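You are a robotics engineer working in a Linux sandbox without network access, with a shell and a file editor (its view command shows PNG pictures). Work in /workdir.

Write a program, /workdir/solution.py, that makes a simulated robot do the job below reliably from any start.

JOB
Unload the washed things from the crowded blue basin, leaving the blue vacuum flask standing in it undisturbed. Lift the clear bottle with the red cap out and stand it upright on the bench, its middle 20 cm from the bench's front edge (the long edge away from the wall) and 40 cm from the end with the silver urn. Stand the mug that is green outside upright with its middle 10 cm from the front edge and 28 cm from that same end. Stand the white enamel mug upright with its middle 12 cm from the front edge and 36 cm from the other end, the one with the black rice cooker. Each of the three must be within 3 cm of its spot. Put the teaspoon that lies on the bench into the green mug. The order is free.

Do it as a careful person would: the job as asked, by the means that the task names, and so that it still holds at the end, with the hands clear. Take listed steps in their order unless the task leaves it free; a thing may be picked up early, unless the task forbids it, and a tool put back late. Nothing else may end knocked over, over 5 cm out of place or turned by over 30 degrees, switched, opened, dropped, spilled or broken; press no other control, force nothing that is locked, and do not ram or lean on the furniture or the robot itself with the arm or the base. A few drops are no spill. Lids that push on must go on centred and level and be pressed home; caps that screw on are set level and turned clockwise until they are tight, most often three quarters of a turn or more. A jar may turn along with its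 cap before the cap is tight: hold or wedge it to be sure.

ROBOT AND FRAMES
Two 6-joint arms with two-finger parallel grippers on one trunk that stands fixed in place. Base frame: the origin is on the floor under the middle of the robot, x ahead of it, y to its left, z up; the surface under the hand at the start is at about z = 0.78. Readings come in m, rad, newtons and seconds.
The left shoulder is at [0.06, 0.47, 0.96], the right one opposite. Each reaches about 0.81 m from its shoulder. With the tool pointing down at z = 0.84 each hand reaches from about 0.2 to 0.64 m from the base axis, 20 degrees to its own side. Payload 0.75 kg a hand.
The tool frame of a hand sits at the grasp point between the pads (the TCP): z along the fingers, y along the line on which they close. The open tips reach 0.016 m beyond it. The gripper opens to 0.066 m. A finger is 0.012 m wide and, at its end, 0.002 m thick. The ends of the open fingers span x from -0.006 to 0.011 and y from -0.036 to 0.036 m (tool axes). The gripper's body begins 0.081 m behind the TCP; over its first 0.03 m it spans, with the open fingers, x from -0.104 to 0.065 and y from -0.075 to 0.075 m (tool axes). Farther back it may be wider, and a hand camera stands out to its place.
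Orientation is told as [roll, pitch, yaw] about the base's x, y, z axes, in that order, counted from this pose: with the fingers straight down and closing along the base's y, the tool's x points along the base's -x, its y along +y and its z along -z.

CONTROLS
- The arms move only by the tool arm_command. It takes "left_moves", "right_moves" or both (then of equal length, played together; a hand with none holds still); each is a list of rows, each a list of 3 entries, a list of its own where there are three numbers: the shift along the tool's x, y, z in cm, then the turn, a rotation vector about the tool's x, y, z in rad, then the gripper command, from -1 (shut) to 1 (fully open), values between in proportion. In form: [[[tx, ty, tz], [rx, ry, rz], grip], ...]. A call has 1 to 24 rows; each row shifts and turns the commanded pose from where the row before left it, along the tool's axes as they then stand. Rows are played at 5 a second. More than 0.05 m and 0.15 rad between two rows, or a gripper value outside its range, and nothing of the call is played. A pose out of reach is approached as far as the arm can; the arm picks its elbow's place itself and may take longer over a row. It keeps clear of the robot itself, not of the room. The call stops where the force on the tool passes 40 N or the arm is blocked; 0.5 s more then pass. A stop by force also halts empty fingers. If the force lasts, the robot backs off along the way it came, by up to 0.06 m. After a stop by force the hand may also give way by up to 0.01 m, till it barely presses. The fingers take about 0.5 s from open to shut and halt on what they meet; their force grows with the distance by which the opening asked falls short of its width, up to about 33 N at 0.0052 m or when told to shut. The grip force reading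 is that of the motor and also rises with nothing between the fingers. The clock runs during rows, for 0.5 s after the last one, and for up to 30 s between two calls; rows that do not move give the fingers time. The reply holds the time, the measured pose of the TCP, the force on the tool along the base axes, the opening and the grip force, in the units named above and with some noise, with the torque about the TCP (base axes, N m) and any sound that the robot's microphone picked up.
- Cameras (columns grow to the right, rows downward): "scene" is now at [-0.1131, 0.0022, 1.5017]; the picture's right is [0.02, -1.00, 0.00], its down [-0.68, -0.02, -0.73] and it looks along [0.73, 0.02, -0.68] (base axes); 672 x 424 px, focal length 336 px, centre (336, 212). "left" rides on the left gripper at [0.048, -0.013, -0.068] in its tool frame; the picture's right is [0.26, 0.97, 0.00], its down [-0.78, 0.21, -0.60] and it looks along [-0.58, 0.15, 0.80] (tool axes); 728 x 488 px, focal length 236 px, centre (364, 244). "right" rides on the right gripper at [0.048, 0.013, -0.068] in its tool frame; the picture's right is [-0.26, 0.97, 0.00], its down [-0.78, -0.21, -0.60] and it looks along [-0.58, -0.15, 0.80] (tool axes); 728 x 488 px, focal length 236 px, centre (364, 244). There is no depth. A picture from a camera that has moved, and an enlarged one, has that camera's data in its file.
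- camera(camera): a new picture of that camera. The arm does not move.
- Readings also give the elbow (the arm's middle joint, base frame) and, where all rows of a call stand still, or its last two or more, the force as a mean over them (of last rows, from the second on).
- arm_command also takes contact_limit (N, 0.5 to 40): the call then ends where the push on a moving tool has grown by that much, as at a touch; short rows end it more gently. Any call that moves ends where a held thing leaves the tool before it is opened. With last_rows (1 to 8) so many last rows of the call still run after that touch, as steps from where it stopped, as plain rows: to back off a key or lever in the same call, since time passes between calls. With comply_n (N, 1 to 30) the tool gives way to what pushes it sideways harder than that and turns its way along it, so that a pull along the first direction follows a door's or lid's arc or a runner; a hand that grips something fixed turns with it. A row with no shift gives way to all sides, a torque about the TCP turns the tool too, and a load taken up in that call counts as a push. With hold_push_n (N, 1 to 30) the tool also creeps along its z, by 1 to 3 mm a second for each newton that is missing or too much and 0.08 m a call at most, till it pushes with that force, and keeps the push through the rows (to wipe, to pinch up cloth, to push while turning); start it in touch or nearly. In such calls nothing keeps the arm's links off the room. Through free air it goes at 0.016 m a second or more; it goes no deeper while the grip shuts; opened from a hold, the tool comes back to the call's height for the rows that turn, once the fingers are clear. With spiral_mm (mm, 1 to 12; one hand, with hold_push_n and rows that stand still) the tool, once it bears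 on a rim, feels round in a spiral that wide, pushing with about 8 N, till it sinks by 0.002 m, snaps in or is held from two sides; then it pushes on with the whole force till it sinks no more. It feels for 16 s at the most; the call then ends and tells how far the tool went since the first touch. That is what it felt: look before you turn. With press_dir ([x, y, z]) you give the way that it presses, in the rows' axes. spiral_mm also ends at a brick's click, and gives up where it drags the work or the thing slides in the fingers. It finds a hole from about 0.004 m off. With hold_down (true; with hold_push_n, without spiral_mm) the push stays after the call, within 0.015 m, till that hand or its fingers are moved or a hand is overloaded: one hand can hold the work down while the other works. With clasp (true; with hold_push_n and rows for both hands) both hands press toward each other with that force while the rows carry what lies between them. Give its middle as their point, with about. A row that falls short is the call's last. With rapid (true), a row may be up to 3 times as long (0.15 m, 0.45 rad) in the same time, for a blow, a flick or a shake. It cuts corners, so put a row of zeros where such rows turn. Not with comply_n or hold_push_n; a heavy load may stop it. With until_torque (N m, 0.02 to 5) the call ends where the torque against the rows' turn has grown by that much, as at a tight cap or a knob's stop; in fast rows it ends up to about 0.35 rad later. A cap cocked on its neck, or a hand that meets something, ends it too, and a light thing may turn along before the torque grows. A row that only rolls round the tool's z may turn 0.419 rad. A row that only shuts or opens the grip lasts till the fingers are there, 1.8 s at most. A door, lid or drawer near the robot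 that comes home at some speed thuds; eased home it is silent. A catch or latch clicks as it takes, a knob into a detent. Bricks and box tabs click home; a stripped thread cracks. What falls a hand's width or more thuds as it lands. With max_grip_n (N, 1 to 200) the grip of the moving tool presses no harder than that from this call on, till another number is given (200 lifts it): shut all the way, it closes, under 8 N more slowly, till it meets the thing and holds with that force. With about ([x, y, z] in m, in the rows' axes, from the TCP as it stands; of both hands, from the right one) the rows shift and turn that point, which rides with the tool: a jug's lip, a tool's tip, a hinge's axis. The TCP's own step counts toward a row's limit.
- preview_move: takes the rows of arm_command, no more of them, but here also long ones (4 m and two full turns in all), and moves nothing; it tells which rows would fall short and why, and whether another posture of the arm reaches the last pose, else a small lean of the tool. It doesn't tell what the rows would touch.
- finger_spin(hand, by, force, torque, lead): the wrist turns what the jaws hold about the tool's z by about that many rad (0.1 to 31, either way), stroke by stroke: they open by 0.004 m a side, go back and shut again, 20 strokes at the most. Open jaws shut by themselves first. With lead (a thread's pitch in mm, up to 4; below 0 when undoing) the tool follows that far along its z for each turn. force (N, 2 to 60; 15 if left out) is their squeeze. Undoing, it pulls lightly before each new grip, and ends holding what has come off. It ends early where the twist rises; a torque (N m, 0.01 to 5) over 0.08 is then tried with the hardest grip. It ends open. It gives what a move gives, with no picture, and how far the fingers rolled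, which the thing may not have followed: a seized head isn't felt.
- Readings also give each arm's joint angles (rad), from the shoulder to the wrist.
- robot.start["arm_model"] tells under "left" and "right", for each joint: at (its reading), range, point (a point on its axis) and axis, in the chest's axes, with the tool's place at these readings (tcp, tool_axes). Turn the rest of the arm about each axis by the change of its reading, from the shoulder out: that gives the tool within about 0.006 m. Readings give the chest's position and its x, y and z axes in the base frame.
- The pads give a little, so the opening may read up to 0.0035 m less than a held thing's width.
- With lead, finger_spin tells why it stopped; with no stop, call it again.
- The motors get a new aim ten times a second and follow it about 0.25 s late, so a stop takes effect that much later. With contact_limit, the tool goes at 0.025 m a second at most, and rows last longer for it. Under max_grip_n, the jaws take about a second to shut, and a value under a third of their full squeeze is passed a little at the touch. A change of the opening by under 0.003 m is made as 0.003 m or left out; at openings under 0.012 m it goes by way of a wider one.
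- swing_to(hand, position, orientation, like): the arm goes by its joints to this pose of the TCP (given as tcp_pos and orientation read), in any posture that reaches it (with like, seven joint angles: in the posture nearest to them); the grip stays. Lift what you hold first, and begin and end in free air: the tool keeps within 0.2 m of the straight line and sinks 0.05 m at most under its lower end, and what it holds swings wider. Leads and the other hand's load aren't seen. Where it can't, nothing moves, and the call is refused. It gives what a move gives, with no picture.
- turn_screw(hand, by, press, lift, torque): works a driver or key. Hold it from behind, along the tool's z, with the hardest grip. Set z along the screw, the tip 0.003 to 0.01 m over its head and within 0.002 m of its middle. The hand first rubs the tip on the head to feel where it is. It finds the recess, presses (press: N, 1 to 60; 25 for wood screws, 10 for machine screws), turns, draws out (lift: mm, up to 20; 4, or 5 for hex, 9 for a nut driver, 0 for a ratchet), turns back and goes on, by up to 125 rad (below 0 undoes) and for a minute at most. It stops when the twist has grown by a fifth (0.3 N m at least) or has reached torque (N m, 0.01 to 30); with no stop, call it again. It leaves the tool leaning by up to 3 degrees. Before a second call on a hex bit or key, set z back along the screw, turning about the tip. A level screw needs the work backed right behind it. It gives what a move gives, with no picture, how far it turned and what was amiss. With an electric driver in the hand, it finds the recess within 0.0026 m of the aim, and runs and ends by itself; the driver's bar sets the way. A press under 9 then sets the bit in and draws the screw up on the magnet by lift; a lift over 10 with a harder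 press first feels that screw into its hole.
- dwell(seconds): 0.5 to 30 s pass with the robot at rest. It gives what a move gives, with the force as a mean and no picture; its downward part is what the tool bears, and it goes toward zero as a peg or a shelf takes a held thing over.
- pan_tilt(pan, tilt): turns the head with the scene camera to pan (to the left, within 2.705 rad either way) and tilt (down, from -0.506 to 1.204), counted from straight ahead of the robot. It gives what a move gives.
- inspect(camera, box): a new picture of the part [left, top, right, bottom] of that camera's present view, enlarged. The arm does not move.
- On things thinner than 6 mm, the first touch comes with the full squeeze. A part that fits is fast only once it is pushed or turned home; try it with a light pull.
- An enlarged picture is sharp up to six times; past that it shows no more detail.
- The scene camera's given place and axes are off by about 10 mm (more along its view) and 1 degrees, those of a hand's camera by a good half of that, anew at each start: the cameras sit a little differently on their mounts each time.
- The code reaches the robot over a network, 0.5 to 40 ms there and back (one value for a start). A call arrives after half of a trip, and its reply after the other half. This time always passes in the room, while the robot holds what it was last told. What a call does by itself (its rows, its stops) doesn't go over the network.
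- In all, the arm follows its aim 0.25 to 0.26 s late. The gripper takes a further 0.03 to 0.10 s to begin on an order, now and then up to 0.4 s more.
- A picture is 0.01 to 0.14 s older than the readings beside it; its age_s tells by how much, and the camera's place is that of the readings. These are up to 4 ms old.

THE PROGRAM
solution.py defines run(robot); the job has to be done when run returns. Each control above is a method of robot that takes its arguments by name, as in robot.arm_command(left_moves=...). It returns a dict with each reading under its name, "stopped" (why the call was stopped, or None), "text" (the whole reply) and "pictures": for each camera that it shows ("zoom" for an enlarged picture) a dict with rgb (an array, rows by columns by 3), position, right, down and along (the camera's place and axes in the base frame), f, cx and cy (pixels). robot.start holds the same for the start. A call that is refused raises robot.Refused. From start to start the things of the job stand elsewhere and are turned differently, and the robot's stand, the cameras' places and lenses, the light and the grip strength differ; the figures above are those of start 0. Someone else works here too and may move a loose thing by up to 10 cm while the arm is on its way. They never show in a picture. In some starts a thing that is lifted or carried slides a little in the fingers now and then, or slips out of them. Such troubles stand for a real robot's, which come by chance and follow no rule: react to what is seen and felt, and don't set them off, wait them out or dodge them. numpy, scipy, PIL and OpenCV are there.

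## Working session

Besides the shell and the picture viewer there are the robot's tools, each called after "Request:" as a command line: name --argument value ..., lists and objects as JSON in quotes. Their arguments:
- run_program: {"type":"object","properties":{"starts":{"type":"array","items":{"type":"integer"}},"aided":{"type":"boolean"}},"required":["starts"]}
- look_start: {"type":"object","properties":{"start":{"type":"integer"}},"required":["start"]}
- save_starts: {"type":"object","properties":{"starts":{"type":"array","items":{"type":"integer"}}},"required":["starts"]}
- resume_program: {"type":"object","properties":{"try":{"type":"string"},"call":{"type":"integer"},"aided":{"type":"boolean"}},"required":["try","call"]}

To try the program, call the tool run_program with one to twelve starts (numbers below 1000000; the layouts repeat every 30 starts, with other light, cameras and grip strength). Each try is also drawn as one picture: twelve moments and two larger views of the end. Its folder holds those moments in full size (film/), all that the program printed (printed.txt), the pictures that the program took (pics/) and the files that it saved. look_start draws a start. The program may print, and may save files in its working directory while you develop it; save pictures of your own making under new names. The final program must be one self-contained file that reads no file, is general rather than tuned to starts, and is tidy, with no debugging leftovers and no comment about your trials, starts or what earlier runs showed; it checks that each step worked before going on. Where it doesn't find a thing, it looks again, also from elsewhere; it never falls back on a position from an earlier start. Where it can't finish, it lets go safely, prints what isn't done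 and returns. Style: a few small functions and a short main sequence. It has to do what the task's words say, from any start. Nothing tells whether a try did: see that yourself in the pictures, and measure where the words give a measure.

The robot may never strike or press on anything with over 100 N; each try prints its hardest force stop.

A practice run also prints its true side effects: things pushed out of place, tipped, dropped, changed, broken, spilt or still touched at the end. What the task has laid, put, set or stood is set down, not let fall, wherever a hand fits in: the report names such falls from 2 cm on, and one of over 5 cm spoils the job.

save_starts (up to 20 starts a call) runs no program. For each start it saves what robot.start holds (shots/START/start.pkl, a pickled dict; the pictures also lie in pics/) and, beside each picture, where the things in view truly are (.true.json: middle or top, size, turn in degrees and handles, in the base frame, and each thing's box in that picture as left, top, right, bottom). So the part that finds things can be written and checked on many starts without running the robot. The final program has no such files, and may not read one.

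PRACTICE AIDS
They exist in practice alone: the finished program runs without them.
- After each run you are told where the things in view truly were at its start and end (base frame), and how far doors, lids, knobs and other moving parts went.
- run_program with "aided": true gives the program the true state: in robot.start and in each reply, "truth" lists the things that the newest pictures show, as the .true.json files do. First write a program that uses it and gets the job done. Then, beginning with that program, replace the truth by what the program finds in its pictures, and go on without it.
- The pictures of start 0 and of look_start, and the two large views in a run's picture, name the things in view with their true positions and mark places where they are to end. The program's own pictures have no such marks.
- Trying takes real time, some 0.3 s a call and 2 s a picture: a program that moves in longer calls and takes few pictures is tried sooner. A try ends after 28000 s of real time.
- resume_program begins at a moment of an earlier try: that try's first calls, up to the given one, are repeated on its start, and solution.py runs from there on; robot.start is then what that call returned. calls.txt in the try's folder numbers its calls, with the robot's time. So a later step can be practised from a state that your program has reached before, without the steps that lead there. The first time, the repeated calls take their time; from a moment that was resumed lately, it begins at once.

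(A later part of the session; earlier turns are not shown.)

View /tmp/m.png

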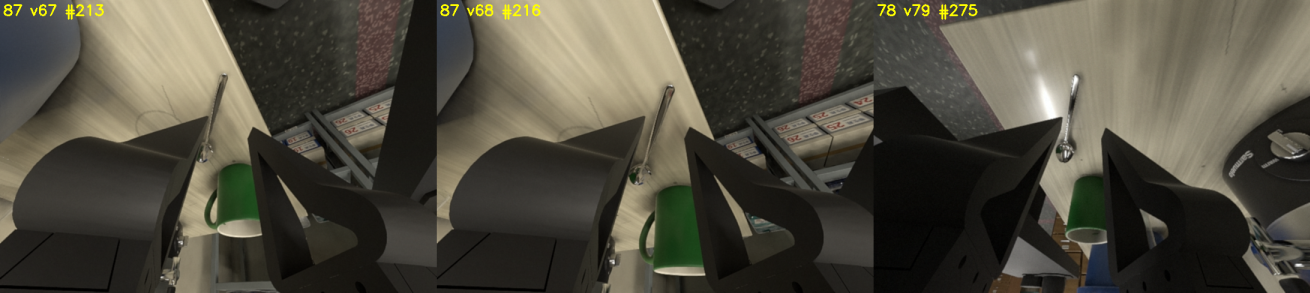

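```bash
cd /workdir && cat build.sh && wc -l src/* && cat src/1_geom.py src/2_vision.py
```

```text
#!/bin/sh
cd /workdir
if [ "$1" = final ]; then cat src/*.py > solution.py; else cat src/*.py dev/wrap.py > solution.py; fi
python -m py_compile solution.py && wc -l solution.py
   92 src/1_geom.py
  186 src/2_vision.py
  197 src/3_things.py
  352 src/4_plan.py
  266 src/6_main.py
 1093 total
"""Unload the bottle and the two mugs from the basin and put the teaspoon into the green mug.

Poses are 4 x 4 matrices, in metres; most functions also take stacks of them. They are given in the
bench's frame: the origin is the middle of its front edge, x points to the wall and y to the urn's end.
"""
from collections import Counter, namedtuple
from contextlib import suppress
from itertools import product

import cv2
import numpy as np
from numpy.linalg import inv
from scipy.interpolate import BSpline, make_interp_spline
from scipy.ndimage import gaussian_filter, gaussian_filter1d
from scipy.optimize import least_squares
from scipy.signal import correlate, find_peaks
from scipy.spatial.transform import Rotation

BENCH_Z, BENCH_LENGTH, BENCH_DEPTH = 0.78, 1.30, 0.62
BASIN_CORE = np.array([0.072, 0.092])  # half sides of the rectangle that the walls run round
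BASIN_HEIGHT, BASIN_FLOOR = 0.15, 0.004
SIDE = {"left": 1, "right": -1}
WIDE_OPEN = 0.066
PADS = np.array([0.0025, 0, 0.008])  # middle of the finger pads in the tool frame
UP = np.array([0, 0, 1.0])


class Trouble(Exception):
    """A step did not work out."""


# ---------------------------------------------------------------- geometry

def length(vectors):
    return np.linalg.norm(vectors, axis=-1)


def unit(vector):
    return vector / length(vector)


def grid(*ranges):
    return np.array(list(product(*ranges)), float)


def shift(vector):
    pose = np.tile(np.eye(4), np.shape(vector)[:-1] + (1, 1))
    pose[..., :3, 3] = vector
    return pose


def turn(axis, angle=1.0):
    """Rotation about the axis "x", "y" or "z", or by a rotation vector."""
    vector = np.multiply.outer(angle, np.eye(3)["xyz".index(axis)] if isinstance(axis, str) else axis)
    pose = shift(0 * vector)
    pose[..., :3, :3] = Rotation.from_rotvec(vector.reshape(-1, 3)).as_matrix().reshape(vector.shape + (3,))
    return pose


def steps(start, goal):
    """Shift and rotation vector that lead from one pose to another."""
    twist = goal[..., :3, :3] @ np.swapaxes(start[..., :3, :3], -1, -2)
    twist = Rotation.from_matrix(twist.reshape(-1, 3, 3)).as_rotvec().reshape(twist.shape[:-1])
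    return np.concatenate([(goal - start)[..., :3, 3], twist], -1)


def stepped(start, step):
    return shift(start[:3, 3] + step[..., :3]) @ turn(step[..., 3:]) @ shift(-start[:3, 3]) @ start


def carry(pose, points):
    """Points given in the frame of a pose, as seen from outside it."""
    return points @ np.swapaxes(pose[..., :3, :3], -1, -2) + pose[..., None, :3, 3]


def yaw_of(pose):
    return np.arctan2(pose[1, 0], pose[0, 0])


def fan(angles):
    return np.stack([np.cos(angles), np.sin(angles)], -1)


def ring(radius, z, count=24):
    return np.column_stack([radius * fan(np.arange(count) * 2 * np.pi / count), np.full(count, z)])


def pointing(yaw=0.0, tilt=0.0, lean=0.0, roll=0.0):
    """Tool pose with the pads at the origin, fingers down; tilt swings them forward, lean to the left."""
    return turn("z", yaw) @ turn("x", lean) @ turn("y", np.pi - tilt) @ turn("z", roll) @ shift(-PADS)


# ---------------------------------------------------------------- seeing

class View:
    """A picture, balanced to the room's own beige; frame carries its camera's stated pose to the true one."""

    def __init__(self, picture, beige=1.0, frame=np.eye(4)):
        self.beige, self.frame = beige, frame
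        self.rgb = (picture["rgb"] / beige + 6).astype(np.float32)
        self.origin = frame[:3, :3] @ picture["position"] + frame[:3, 3]
        self.axes = frame[:3, :3] @ np.column_stack([picture[k] for k in ("right", "down", "along")])
        self.focal = picture["f"]
        self.centre = np.array([picture["cx"], picture["cy"]]) - 0.5
        r, g, b = cv2.split(cv2.GaussianBlur(self.rgb, (0, 0), 0.7))
        self.grey = (r + g + b) / np.percentile(r + g + b, 90)
        self.light = np.log(self.rgb[..., 0])  # in red light, white stands out from blue and green
        self.red = r > 1.9 * np.maximum(g, b)
        self.green = g > 1.3 * np.maximum(r, b)
        self.blue = (b > 1.7 * r) & (b > 1.3 * g)
        self.dark = (self.grey < 0.52) & ~self.blue & ~self.green & ~self.red
        self.white = (self.grey > 0.52) & (b > 1.08 * r) & (b < 1.6 * r) & ~self.green
        self.taken = np.zeros_like(self.red)  # by things that have been found

    def project(self, points):
        local = (points - self.origin) @ self.axes
        return self.centre + self.focal * local[..., :2] / np.maximum(local[..., 2:], 1e-3)

    def covers(self, points):
        pixels = self.project(points)
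        return ((pixels > 0) & (pixels < self.grey.shape[::-1])).all(-1)

    def silhouette(self, points):
        hull = cv2.convexHull(np.int32(self.project(points).round()))
        return cv2.fillConvexPoly(np.zeros(self.grey.shape, np.uint8), hull, 1) > 0

    def on_level(self, pixels, z):
        """Where the rays through these pixels reach the height z."""
        rays = (pixels - self.centre) / self.focal @ self.axes[:, :2].T + self.axes[:, 2]
        return self.origin + rays * (z - self.origin[2]) / rays[..., 2:]

    def sample(self, image, points):
        """Values of an image of this view at points of the room."""
        pixels = self.project(points).astype(np.float32).reshape(len(points), -1, 2)
        values = cv2.remap(np.float32(image), pixels, None, cv2.INTER_LINEAR, borderMode=cv2.BORDER_REPLICATE)
        return values.reshape(points.shape[:-1] + image.shape[2:])


def enlarged(robot, scene, points):
    """A new, enlarged view of the part of the scene camera's view that holds these points."""
    pixels = scene.project(points)
    box = np.clip([pixels.min(0) - 8, pixels.max(0) + 8], 0, scene.grey.shape[::-1])
    reply = robot.inspect(camera="scene", box=np.int32(box).ravel().tolist())
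    return View(reply["pictures"]["zoom"], scene.beige, scene.frame)


def beige_of(picture):
    """Colour of the wall or the bench, which fill the brighter part of the picture."""
    pixels = picture["rgb"].reshape(-1, 3).astype(float)
    colour = np.median(pixels[pixels.sum(1) > np.percentile(pixels.sum(1), 70)], axis=0)
    return colour / colour.mean()


def best_of(finds):
    return max(finds, key=lambda find: find[0], default=(0, np.zeros(3)))


def blobs(mask, least=30):
    """Pixels of each patch of a mask, the largest first."""
    mask = cv2.morphologyEx(np.uint8(mask), cv2.MORPH_OPEN, cv2.getStructuringElement(cv2.MORPH_CROSS, (3, 3)))
    _, labels, stats, _ = cv2.connectedComponentsWithStats(mask)
    order = 1 + np.argsort(-stats[1:, cv2.CC_STAT_AREA])
    return [np.argwhere(labels == k)[:, ::-1] for k in order if stats[k, cv2.CC_STAT_AREA] >= least]


def patch(middle, half, step):
    """A level square of points."""
    ticks = np.arange(-round(half / step), round(half / step) + 1) * step
    x, y = np.meshgrid(ticks, ticks, indexing="ij")
    return middle + np.stack([x, y, 0 * x], -1)


def fit_outline(view, model, guess, parts):
    """Fit model(parameters), a list of point sets, to the extents of blobs; parts are (pixels, directions)."""
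    extents = [(pixels @ ways.T).max(0) + 0.3 for pixels, ways in parts]

    def misfit(parameters):
        return np.concatenate([(view.project(points) @ ways.T).max(0) - extent
                               for points, (_, ways), extent in zip(model(parameters), parts, extents)])

    fit = least_squares(misfit, guess, x_scale=0.01, loss="soft_l1", max_nfev=60)
    return fit.x, np.abs(fit.fun).mean()


def sharpened(view, points, inward):
    """Points near an edge, moved across it to where the picture brightens most."""
    band = points + np.linspace(-0.007, 0.007, 57)[:, None, None] * inward
    rise = gaussian_filter1d(view.sample(view.grey, band), 2, axis=0, order=1)
    weight = np.maximum(rise, 1e-6)[..., None] ** 4
    return (band * weight).sum(0) / weight.sum(0)


def bench_edge(robot, view, axis, outside, inside, along):
    """Pixels of a straight edge of the bench top, searched from outside to inside along x or y."""
    across = np.linspace(outside, inside, int(abs(inside - outside) / 0.001))
    slopes = np.linspace(-0.1, 0.1, 81)
    points = np.full((len(slopes), len(across), len(along), 3), BENCH_Z)
    points[..., axis] = across[:, None] + slopes[:, None, None] * (along - along.mean())
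    points[..., 1 - axis] = along
    rise = gaussian_filter1d(view.sample(view.grey, points), 1.5, axis=1, order=1)
    score = np.tanh(rise / 0.012).mean(2)
    place = find_peaks(score.max(0), height=0.8 * score.max())[0][-1]
    slope = score[:, place].argmax()
    found = points[slope, place][(rise[slope, place] > 0.004) & view.covers(points[slope, place])]
    inward = np.eye(3)[axis] * np.sign(inside - outside)
    parts = [sharpened(enlarged(robot, view, part), part, inward) for part in np.array_split(found, 3)]
    return view.project(np.concatenate(parts))


def fit_bench(robot, picture):
    """The bench's pose in the base frame, and the frame for this camera's views that squares up the top."""
    view, half = View(picture), BENCH_LENGTH / 2
    front = bench_edge(robot, view, 0, 0.15, 0.5, np.linspace(-0.5, 0.5, 90))
    x = view.on_level(front, BENCH_Z)[:, 0].mean()
    left = bench_edge(robot, view, 1, 0.85, 0.4, x + np.linspace(0.02, 0.45, 70))
    y = view.on_level(left, BENCH_Z)[:, 1].mean() - half
    right = bench_edge(robot, view, 1, y - half - 0.08, y - half + 0.07, x + np.linspace(0.02, 0.47, 100))
    back = bench_edge(robot, view, 0, x + BENCH_DEPTH + 0.08, x + BENCH_DEPTH - 0.07, y + np.linspace(-0.33, 0.33, 60))
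    edges = [(front, 0, 0), (back, 0, BENCH_DEPTH), (left, 1, half), (right, 1, -half)]

    def bench(p):
        return shift([p[4], p[5], BENCH_Z]) @ turn("z", p[6])

    def misfit(p):
        view.origin, view.axes = picture["position"] + p[0] * UP, turn(p[1:4])[:3, :3] @ axes
        gaps = [carry(inv(bench(p)), view.on_level(pixels, BENCH_Z))[:, axis] - place
                for pixels, axis, place in edges]
        return np.concatenate([np.concatenate(gaps) / 0.002, p[:1] / 0.012, p[1:4] / 0.02, p[6:] / 0.005])

    axes = view.axes
    fit = least_squares(misfit, [0, 0, 0, 0, x, y, 0], loss="soft_l1", x_scale=0.01)
    if np.abs(misfit(fit.x)).mean() > 0.6:
        raise Trouble("the bench's edges are not clear in the picture")
    frame = inv(bench(fit.x)) @ shift(view.origin) @ turn(fit.x[1:4]) @ shift(-np.array(picture["position"]))
    return shift([-0.65 * fit.x[0], 0, 0]) @ bench(fit.x), frame  # the camera is off mostly along its view


def fit_fingertips(view, tool):
    """How far a hand camera sits from its stated place, in tool axes, from the open fingertips."""
    fingers = np.concatenate(blobs(view.dark, 5000))
    tips, parts = [], []
    for side in (1, -1):
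        tips.append(grid((-0.002, 0.007), (side * 0.033, side * 0.0345), (0.016,)))
        tip, root = view.project(carry(tool, np.array([tips[-1].mean(0), [0, side * 0.045, -0.02]])))
        ways = fan(np.arctan2(*(tip - root)[::-1]) + np.linspace(-0.8, 0.8, 9))
        parts.append((fingers[length(fingers - tip) < 65], ways))
    offset, error = fit_outline(view, lambda p: [carry(tool, tip - p) for tip in tips], np.zeros(3), parts)
    if error > 1.2:
        raise Trouble("the fingertips are not clear in the picture")
    return offset


def find_basin(view):
    lip = ring(0.088, 0, 48) + np.column_stack([np.sign(ring(1, 0, 48)[:, :2]) * BASIN_CORE, np.zeros(48)])
    lip = np.concatenate([lip * 0.985 + BASIN_HEIGHT * UP, lip + (BASIN_HEIGHT - 0.009) * UP])
    ways = fan(np.linspace(-np.pi - 0.5, 0.5, 40))

    def basin(p):
        return shift([p[0], p[1], 0]) @ turn("z", p[2])

    for pixels in blobs(view.blue, 2000):
        x, y, _ = view.on_level(pixels.mean(0), BASIN_HEIGHT)
        place, error = fit_outline(view, lambda p: [carry(basin(p), lip)], [x, y, 0], [(pixels, ways)])
        if error / view.focal < 0.004:
            return basin(place)
    raise Trouble("the basin is not in sight")


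def find_flask(view, basin):
    """The flask's foot, from the black cup on top of it."""
    feet = patch(basin[:3, 3] + BASIN_FLOOR * UP, 0.11, 0.002).reshape(-1, 3)
    cup = np.concatenate([ring(0.034, 0.203), ring(0.028, 0.261), ring(0.015, 0.23)])
    score = view.sample(view.dark, feet[:, None] + cup).mean(1)
    if score.max() < 0.7:
        raise Trouble("the flask is not in sight")
    return feet[score > score.max() - 0.03].mean(0)
```

```bash
cd /workdir && cat src/3_things.py
```

```text
# ---------------------------------------------------------------- the things of the job
#
# A thing's frame lies on what it stands on, with x toward a mug's handle or the spoon's bowl.
# find(view, near, half) looks within half of the point near and gives (score, pose); 1 is a sure find.
# columns are upright cylinders (x, radius, top) that cover it, shape is points on its outside.
# standoffs are the stops on the way to a grip, lift is the first on the way back: each tells how far
# above the grip it lies, and how far back along the fingers.

Grips = namedtuple("Grips", "before after cost")  # tool poses in the thing's frame, open and shut


class Bottle:
    name, height, mass, least_score = "bottle", 0.21, 0.5, 0.5
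    columns = [(0, 0.031, 0.165), (0, 0.017, 0.21)]
    shape = np.concatenate([ring(0.031, z, 10) for z in (0, 0.05, 0.1, 0.15)])
    cap = np.concatenate([ring(0.0152, 0.1925), ring(0.0152, 0.21)])
    middles = np.zeros((1, 3))
    opening, held_width = WIDE_OPEN, (0.02, 0.036)
    standoffs, lift = ((0, 0.07), (0, 0.035), (0, 0)), (0.03, 0)

    def find(self, view, near, half, close=False):
        ways = fan(np.linspace(0, 2 * np.pi, 24, endpoint=False))
        best = 0, shift(near)

        def foot(p):
            return p if close else np.append(p[:2], near[2])

        for pixels in blobs(view.red, 80)[:6]:
            guess = view.on_level(pixels.mean(0), near[2] + 0.2) - 0.2 * UP
            place, error = fit_outline(view, lambda p: [foot(p) + self.cap], near if close else guess, [(pixels, ways)])
            hull = cv2.convexHull(np.float32(view.project(foot(place) + self.cap)))
            score = min(len(pixels) / (cv2.contourArea(hull) + 1), 1) - 8 * error / len(pixels) ** 0.5
            if np.abs(foot(place) - near).max() < half and score > best[0]:
                best = score, shift(foot(place))
        return best

    def track(self, view, pose):
        return self.find(view, pose[:3, 3], 0.04, close=True)

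    def grips(self):
        yaw, tilt = np.radians(grid(range(0, 360, 10), range(40, 71, 5))).T
        tool = shift(0.2 * UP) @ pointing(yaw, tilt) @ shift(0.005 * UP)
        return Grips(tool, tool, 0.02 * np.abs(tilt - np.radians(55)))


class Mug:
    mass, least_score = 0.2, 0.48
    opening, held_width = 0.036, (0.0008, 0.014)
    standoffs, lift = ((0.04, 0.045), (0.035, 0.005)), (0.025, 0)

    def __init__(self, name, colour, radius, height, handle, mouth):
        self.name, self.colour, self.radius, self.height, self.mouth = name, colour, radius, height, mouth
        self.columns = [(0, radius, height), (radius + handle / 2, handle / 2, height - 0.005)]
        bow = fan(np.linspace(-1.2, 1.4, 14)) * [handle - 0.005, 0.27 * height] + [radius, 0.6 * height]
        self.handle = np.insert(bow, 1, 0, axis=1)
        self.shape = np.concatenate([ring(radius, z, 12) for z in (0, height / 2, height)] + [self.handle[::3]])
        self.middles = grid((0, handle / 2), (0,), (0,))  # without and with the handle

    def find(self, view, near, half):
        guesses = [rim for rim in self.circles(view, near + self.height * UP, half) if self.colours_fit(view, rim)]
        score, rim = best_of(self.fit_rim(view, guess, close=False) for guess in guesses[:5])
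        foot = rim - self.height * UP
        return score, shift(foot) @ turn("z", self.handle_yaw(view, foot))

    def track(self, view, pose):
        guess = pose[:3, 3] + self.height * UP
        score, rim = best_of(self.fit_rim(view, disc, close=True) for rise in (-0.007, 0, 0.007)
                             for disc in self.circles(view, guess + rise * UP, 0.03)[:3])
        return score, shift(rim - guess) @ pose

    def circles(self, view, middle, half, step=0.002):
        """The likeliest places for the mouth: it is ringed by edges, most of all by ones that darken outward."""
        points = patch(middle, half + self.mouth, step)
        slope = np.stack(np.gradient(gaussian_filter(view.sample(view.light, points), 1)), -1) @ [1, 1j]
        slope /= np.abs(slope) + 0.06
        inward = patch(0, self.mouth + 2 * step, step) @ [-1, -1j, 0] / self.mouth
        band = np.exp(-((np.abs(inward) - 1) * self.mouth / step) ** 2)
        score = sum(correlate(slope ** power, band * inward ** power, "same").real for power in (1, 2))
        peaks = score == cv2.dilate(score, np.ones((15, 15)))
        return points[peaks][np.argsort(-score[peaks])]

    def fit_rim(self, view, guess, close):
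        """The share of the mouth's edge that shows, and its centre; from close by also its height and slant."""
        spokes, radii = ring(1, 0, 72), self.mouth + np.linspace(-0.007, 0.007, 57)
        freedom = np.array([1, 1, 0.02, 0.1, 0.1] if close else [1, 1, 1e-4, 1e-3, 1e-3])

        def rim(p):
            return shift(guess + p[:3]) @ turn([p[3], p[4], 0])

        def misfit(p):
            local = carry(inv(rim(p)), np.vstack([view.origin, edge]))
            eye, rays = local[0], local[1:] - local[0]
            return np.append((length(eye - rays * eye[2] / rays[:, 2:]) - self.mouth) / 0.0005, p / freedom)

        place = np.zeros(5)
        for width in (0.006, 0.003):
            points = carry(rim(place), spokes[:, None] * radii[:, None])
            fall = -gaussian_filter1d(view.sample(view.light, points), 2, axis=1, order=1)
            fall *= np.exp(-((radii - self.mouth) / width) ** 2)
            edge = points[np.arange(len(spokes)), fall.argmax(1)][fall.max(1) > 0.025]
            fit = least_squares(misfit, place, loss="cauchy", x_scale=np.minimum(freedom, 0.01), max_nfev=20)
            place = fit.x
        return np.sum(np.abs(fit.fun[:-5]) < 2.4) / len(spokes), guess + place[:3]

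    def colours_fit(self, view, rim):
        """Whether there is a plain inside under this rim, and a green wall just if there should be."""
        wall = np.concatenate([ring(self.radius, -depth) for depth in (0.006, 0.012, 0.02)])
        green = view.sample(view.green, rim + wall[wall[:, :2] @ (view.origin - rim)[:2] > 0]).mean() > 0.08
        inside = rim + ring(0.7 * self.radius, 0)
        return green == (self.colour == "green") and (view.sample(view.green, inside) + view.sample(view.blue, inside)).mean() < 0.3

    def handle_yaw(self, view, foot):
        """Where the handle's colour shows; the parts that the cup would hide count half."""
        yaws = np.radians(np.arange(0, 360, 4))
        points = foot + carry(turn("z", yaws), self.handle)
        cup = view.silhouette(foot + np.concatenate([ring(self.radius + 0.002, z) for z in (0, self.height)]))
        score = view.sample(np.where(cup, 0.3, getattr(view, self.colour)), points).mean(1)
        return yaws[gaussian_filter1d(score, 1.5, mode="wrap").argmax()]

    def grips(self):
        """Pinches of the wall, away from the handle. Shut fingers bring the wall in line with them."""
        angles = grid(np.arange(30, 331, 7.5), range(-48, 49, 6), range(-14, 15, 7), (0, 180), (8, 14))
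        (around, tilt, lean, roll), depth = np.radians(angles[:, :4]).T, angles[:, 4] / 1000
        wall = turn("z", around) @ shift([self.radius - 0.002, 0, self.height] - depth[:, None] * UP)
        cost = 0.03 * tilt ** 2 + 0.1 * lean ** 2 + 0.014 - depth
        return Grips(wall @ pointing(np.pi / 2, tilt, lean, roll), wall @ pointing(np.pi / 2, tilt, 0, roll), cost)


class Spoon:
    name, height, mass, least_score = "teaspoon", 0.014, 0.02, 0.6
    columns = [(x, 0.016, 0.014) for x in np.linspace(-0.056, 0.056, 5)]
    shape = grid(np.linspace(-0.07, 0.07, 8), (-0.008, 0.008), (0.007,))
    opening, held_width = 0.03, (0.0008, 0.014)
    standoffs, lift = ((0.01, 0.08), (0.005, 0.035)), (0.005, 0.03)

    def find(self, view, near, half):
        _, rough = self.match(view, near, half, 0.002, np.radians(np.arange(0, 360, 6)))
        return self.match(view, rough[:3, 3], 0.008, 0.001, yaw_of(rough) + np.radians(np.arange(-6, 7, 1.5)))

    def track(self, view, pose):
        """A slanting view tells little of the place along the handle, so small shifts that way are left out."""
        score, seen = self.match(view, pose[:3, 3], 0.015, 0.001, yaw_of(pose) + np.radians(np.arange(-12, 13, 1.5)))
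        parts = carry(pose, grid((-0.05, -0.01, 0.035, 0.06), (0,), (0,)))
        shown = np.mean(view.covers(parts) & (parts[:, 0] > 0))
        return score / max(shown, 0.5), seen @ shift([np.clip((inv(seen) @ pose)[0, 3], -0.012, 0.012), 0, 0])

    def stands_in(self, view, mug):
        """Whether the handle shows, as a thin streak, where it would lean on the mug's rim."""
        around = cv2.medianBlur(np.uint8(np.clip(view.rgb[..., 0], 1, 255)), 15)
        streaks = cv2.dilate(np.uint8(np.abs(view.light - np.log(np.float32(around))) > 0.22), np.ones((2, 2)))
        streaks[cv2.dilate(np.uint8(view.green), np.ones((5, 5))) > 0] = 0
        ways = mug @ turn("z", np.radians(np.arange(0, 360, 2))) @ shift([0.033, 0, GREEN_MUG.height])
        leans = ways[:, None] @ turn("y", np.radians([14, 19, 24, 29]))
        handles = carry(leans.reshape(-1, 4, 4), np.linspace(-0.02 * UP, 0.036 * UP, 25))
        return np.mean(view.sample(streaks, handles) * view.covers(handles), 1).max() > 0.7

    def match(self, view, near, half, step, yaws):
        """Lay the spoon's outline over what differs from the wood around it."""
        points = patch(near + 0.007 * UP, half + 0.09, step)
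        image = view.sample(view.rgb, points)
        wood = cv2.medianBlur(np.uint8(np.clip(image * 0.8, 1, 255)), int(0.03 / step) * 2 + 1) / 0.8
        odd = np.float32(np.clip((np.abs(np.log(image / wood)).max(2) - 0.08) / 0.2, 0, 1))
        odd = cv2.morphologyEx(odd, cv2.MORPH_CLOSE, np.ones((int(0.003 / step) * 2 + 1,) * 2))
        hidden = np.uint8(view.sample(view.taken | view.blue | view.white | view.green | (view.grey < 0.3), points) > 0.1)
        odd[cv2.morphologyEx(hidden, cv2.MORPH_OPEN, np.ones((int(0.011 / step) * 2 + 1,) * 2)) > 0] = 0.3
        odd[(points[..., 0] < 0) | ~view.covers(points)] = 0.3
        inside = np.abs(points - near)[..., :2].max(2) <= half + 1e-6
        best = -1, shift(near)
        for yaw in yaws:
            score = np.where(inside, cv2.filter2D(odd, -1, self.stencil(yaw, step)), -1)
            if score.max() > best[0]:
                best = score.max(), shift(points.reshape(-1, 3)[score.argmax()] - 0.007 * UP) @ turn("z", yaw)
        return best

    @staticmethod
    def stencil(yaw, step):
        x, y, _ = np.moveaxis(carry(turn("z", -yaw), patch(0, 0.084, step)), -1, 0)
        bowl = (np.hypot((x - 0.047) / 0.023, y / 0.0145) - 1) * 0.0145
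        handle = np.maximum(np.abs(y) - np.interp(x, (-0.06, 0.02), (0.0045, 0.0025)), np.abs(x + 0.022) - 0.048)
        outline = np.minimum(bowl, handle)
        parts = [(bowl < 0, 0.55), (handle < 0, 0.55), ((outline > 0.002) & (outline < 0.009), -1.1)]
        return sum(weight * part / part.sum() for part, weight in parts)

    def grips(self):
        """Pinches of the handle's edges. Leaning fingers meet above the bench, so they need the raised neck."""
        choices = np.concatenate([grid((x,), (0,), (0.009,), range(-42, 43, 7), range(-lean, lean + 1, 7), (0, 180))
                                  for x, lean in ((-0.044, 0), (-0.03, 7), (-0.015, 7), (0.01, 28))])
        tilt, lean, roll = np.radians(choices[:, 3:]).T
        tool = shift(choices[:, :3]) @ pointing(0, tilt, lean, roll)
        return Grips(tool, tool, 0.01 * tilt ** 2 + 0.08 * lean ** 2)


BOTTLE, SPOON = Bottle(), Spoon()
GREEN_MUG = Mug("green mug", "green", radius=0.039, height=0.095, handle=0.038, mouth=0.0386)
ENAMEL_MUG = Mug("enamel mug", "white", radius=0.043, height=0.08, handle=0.032, mouth=0.0413)
```

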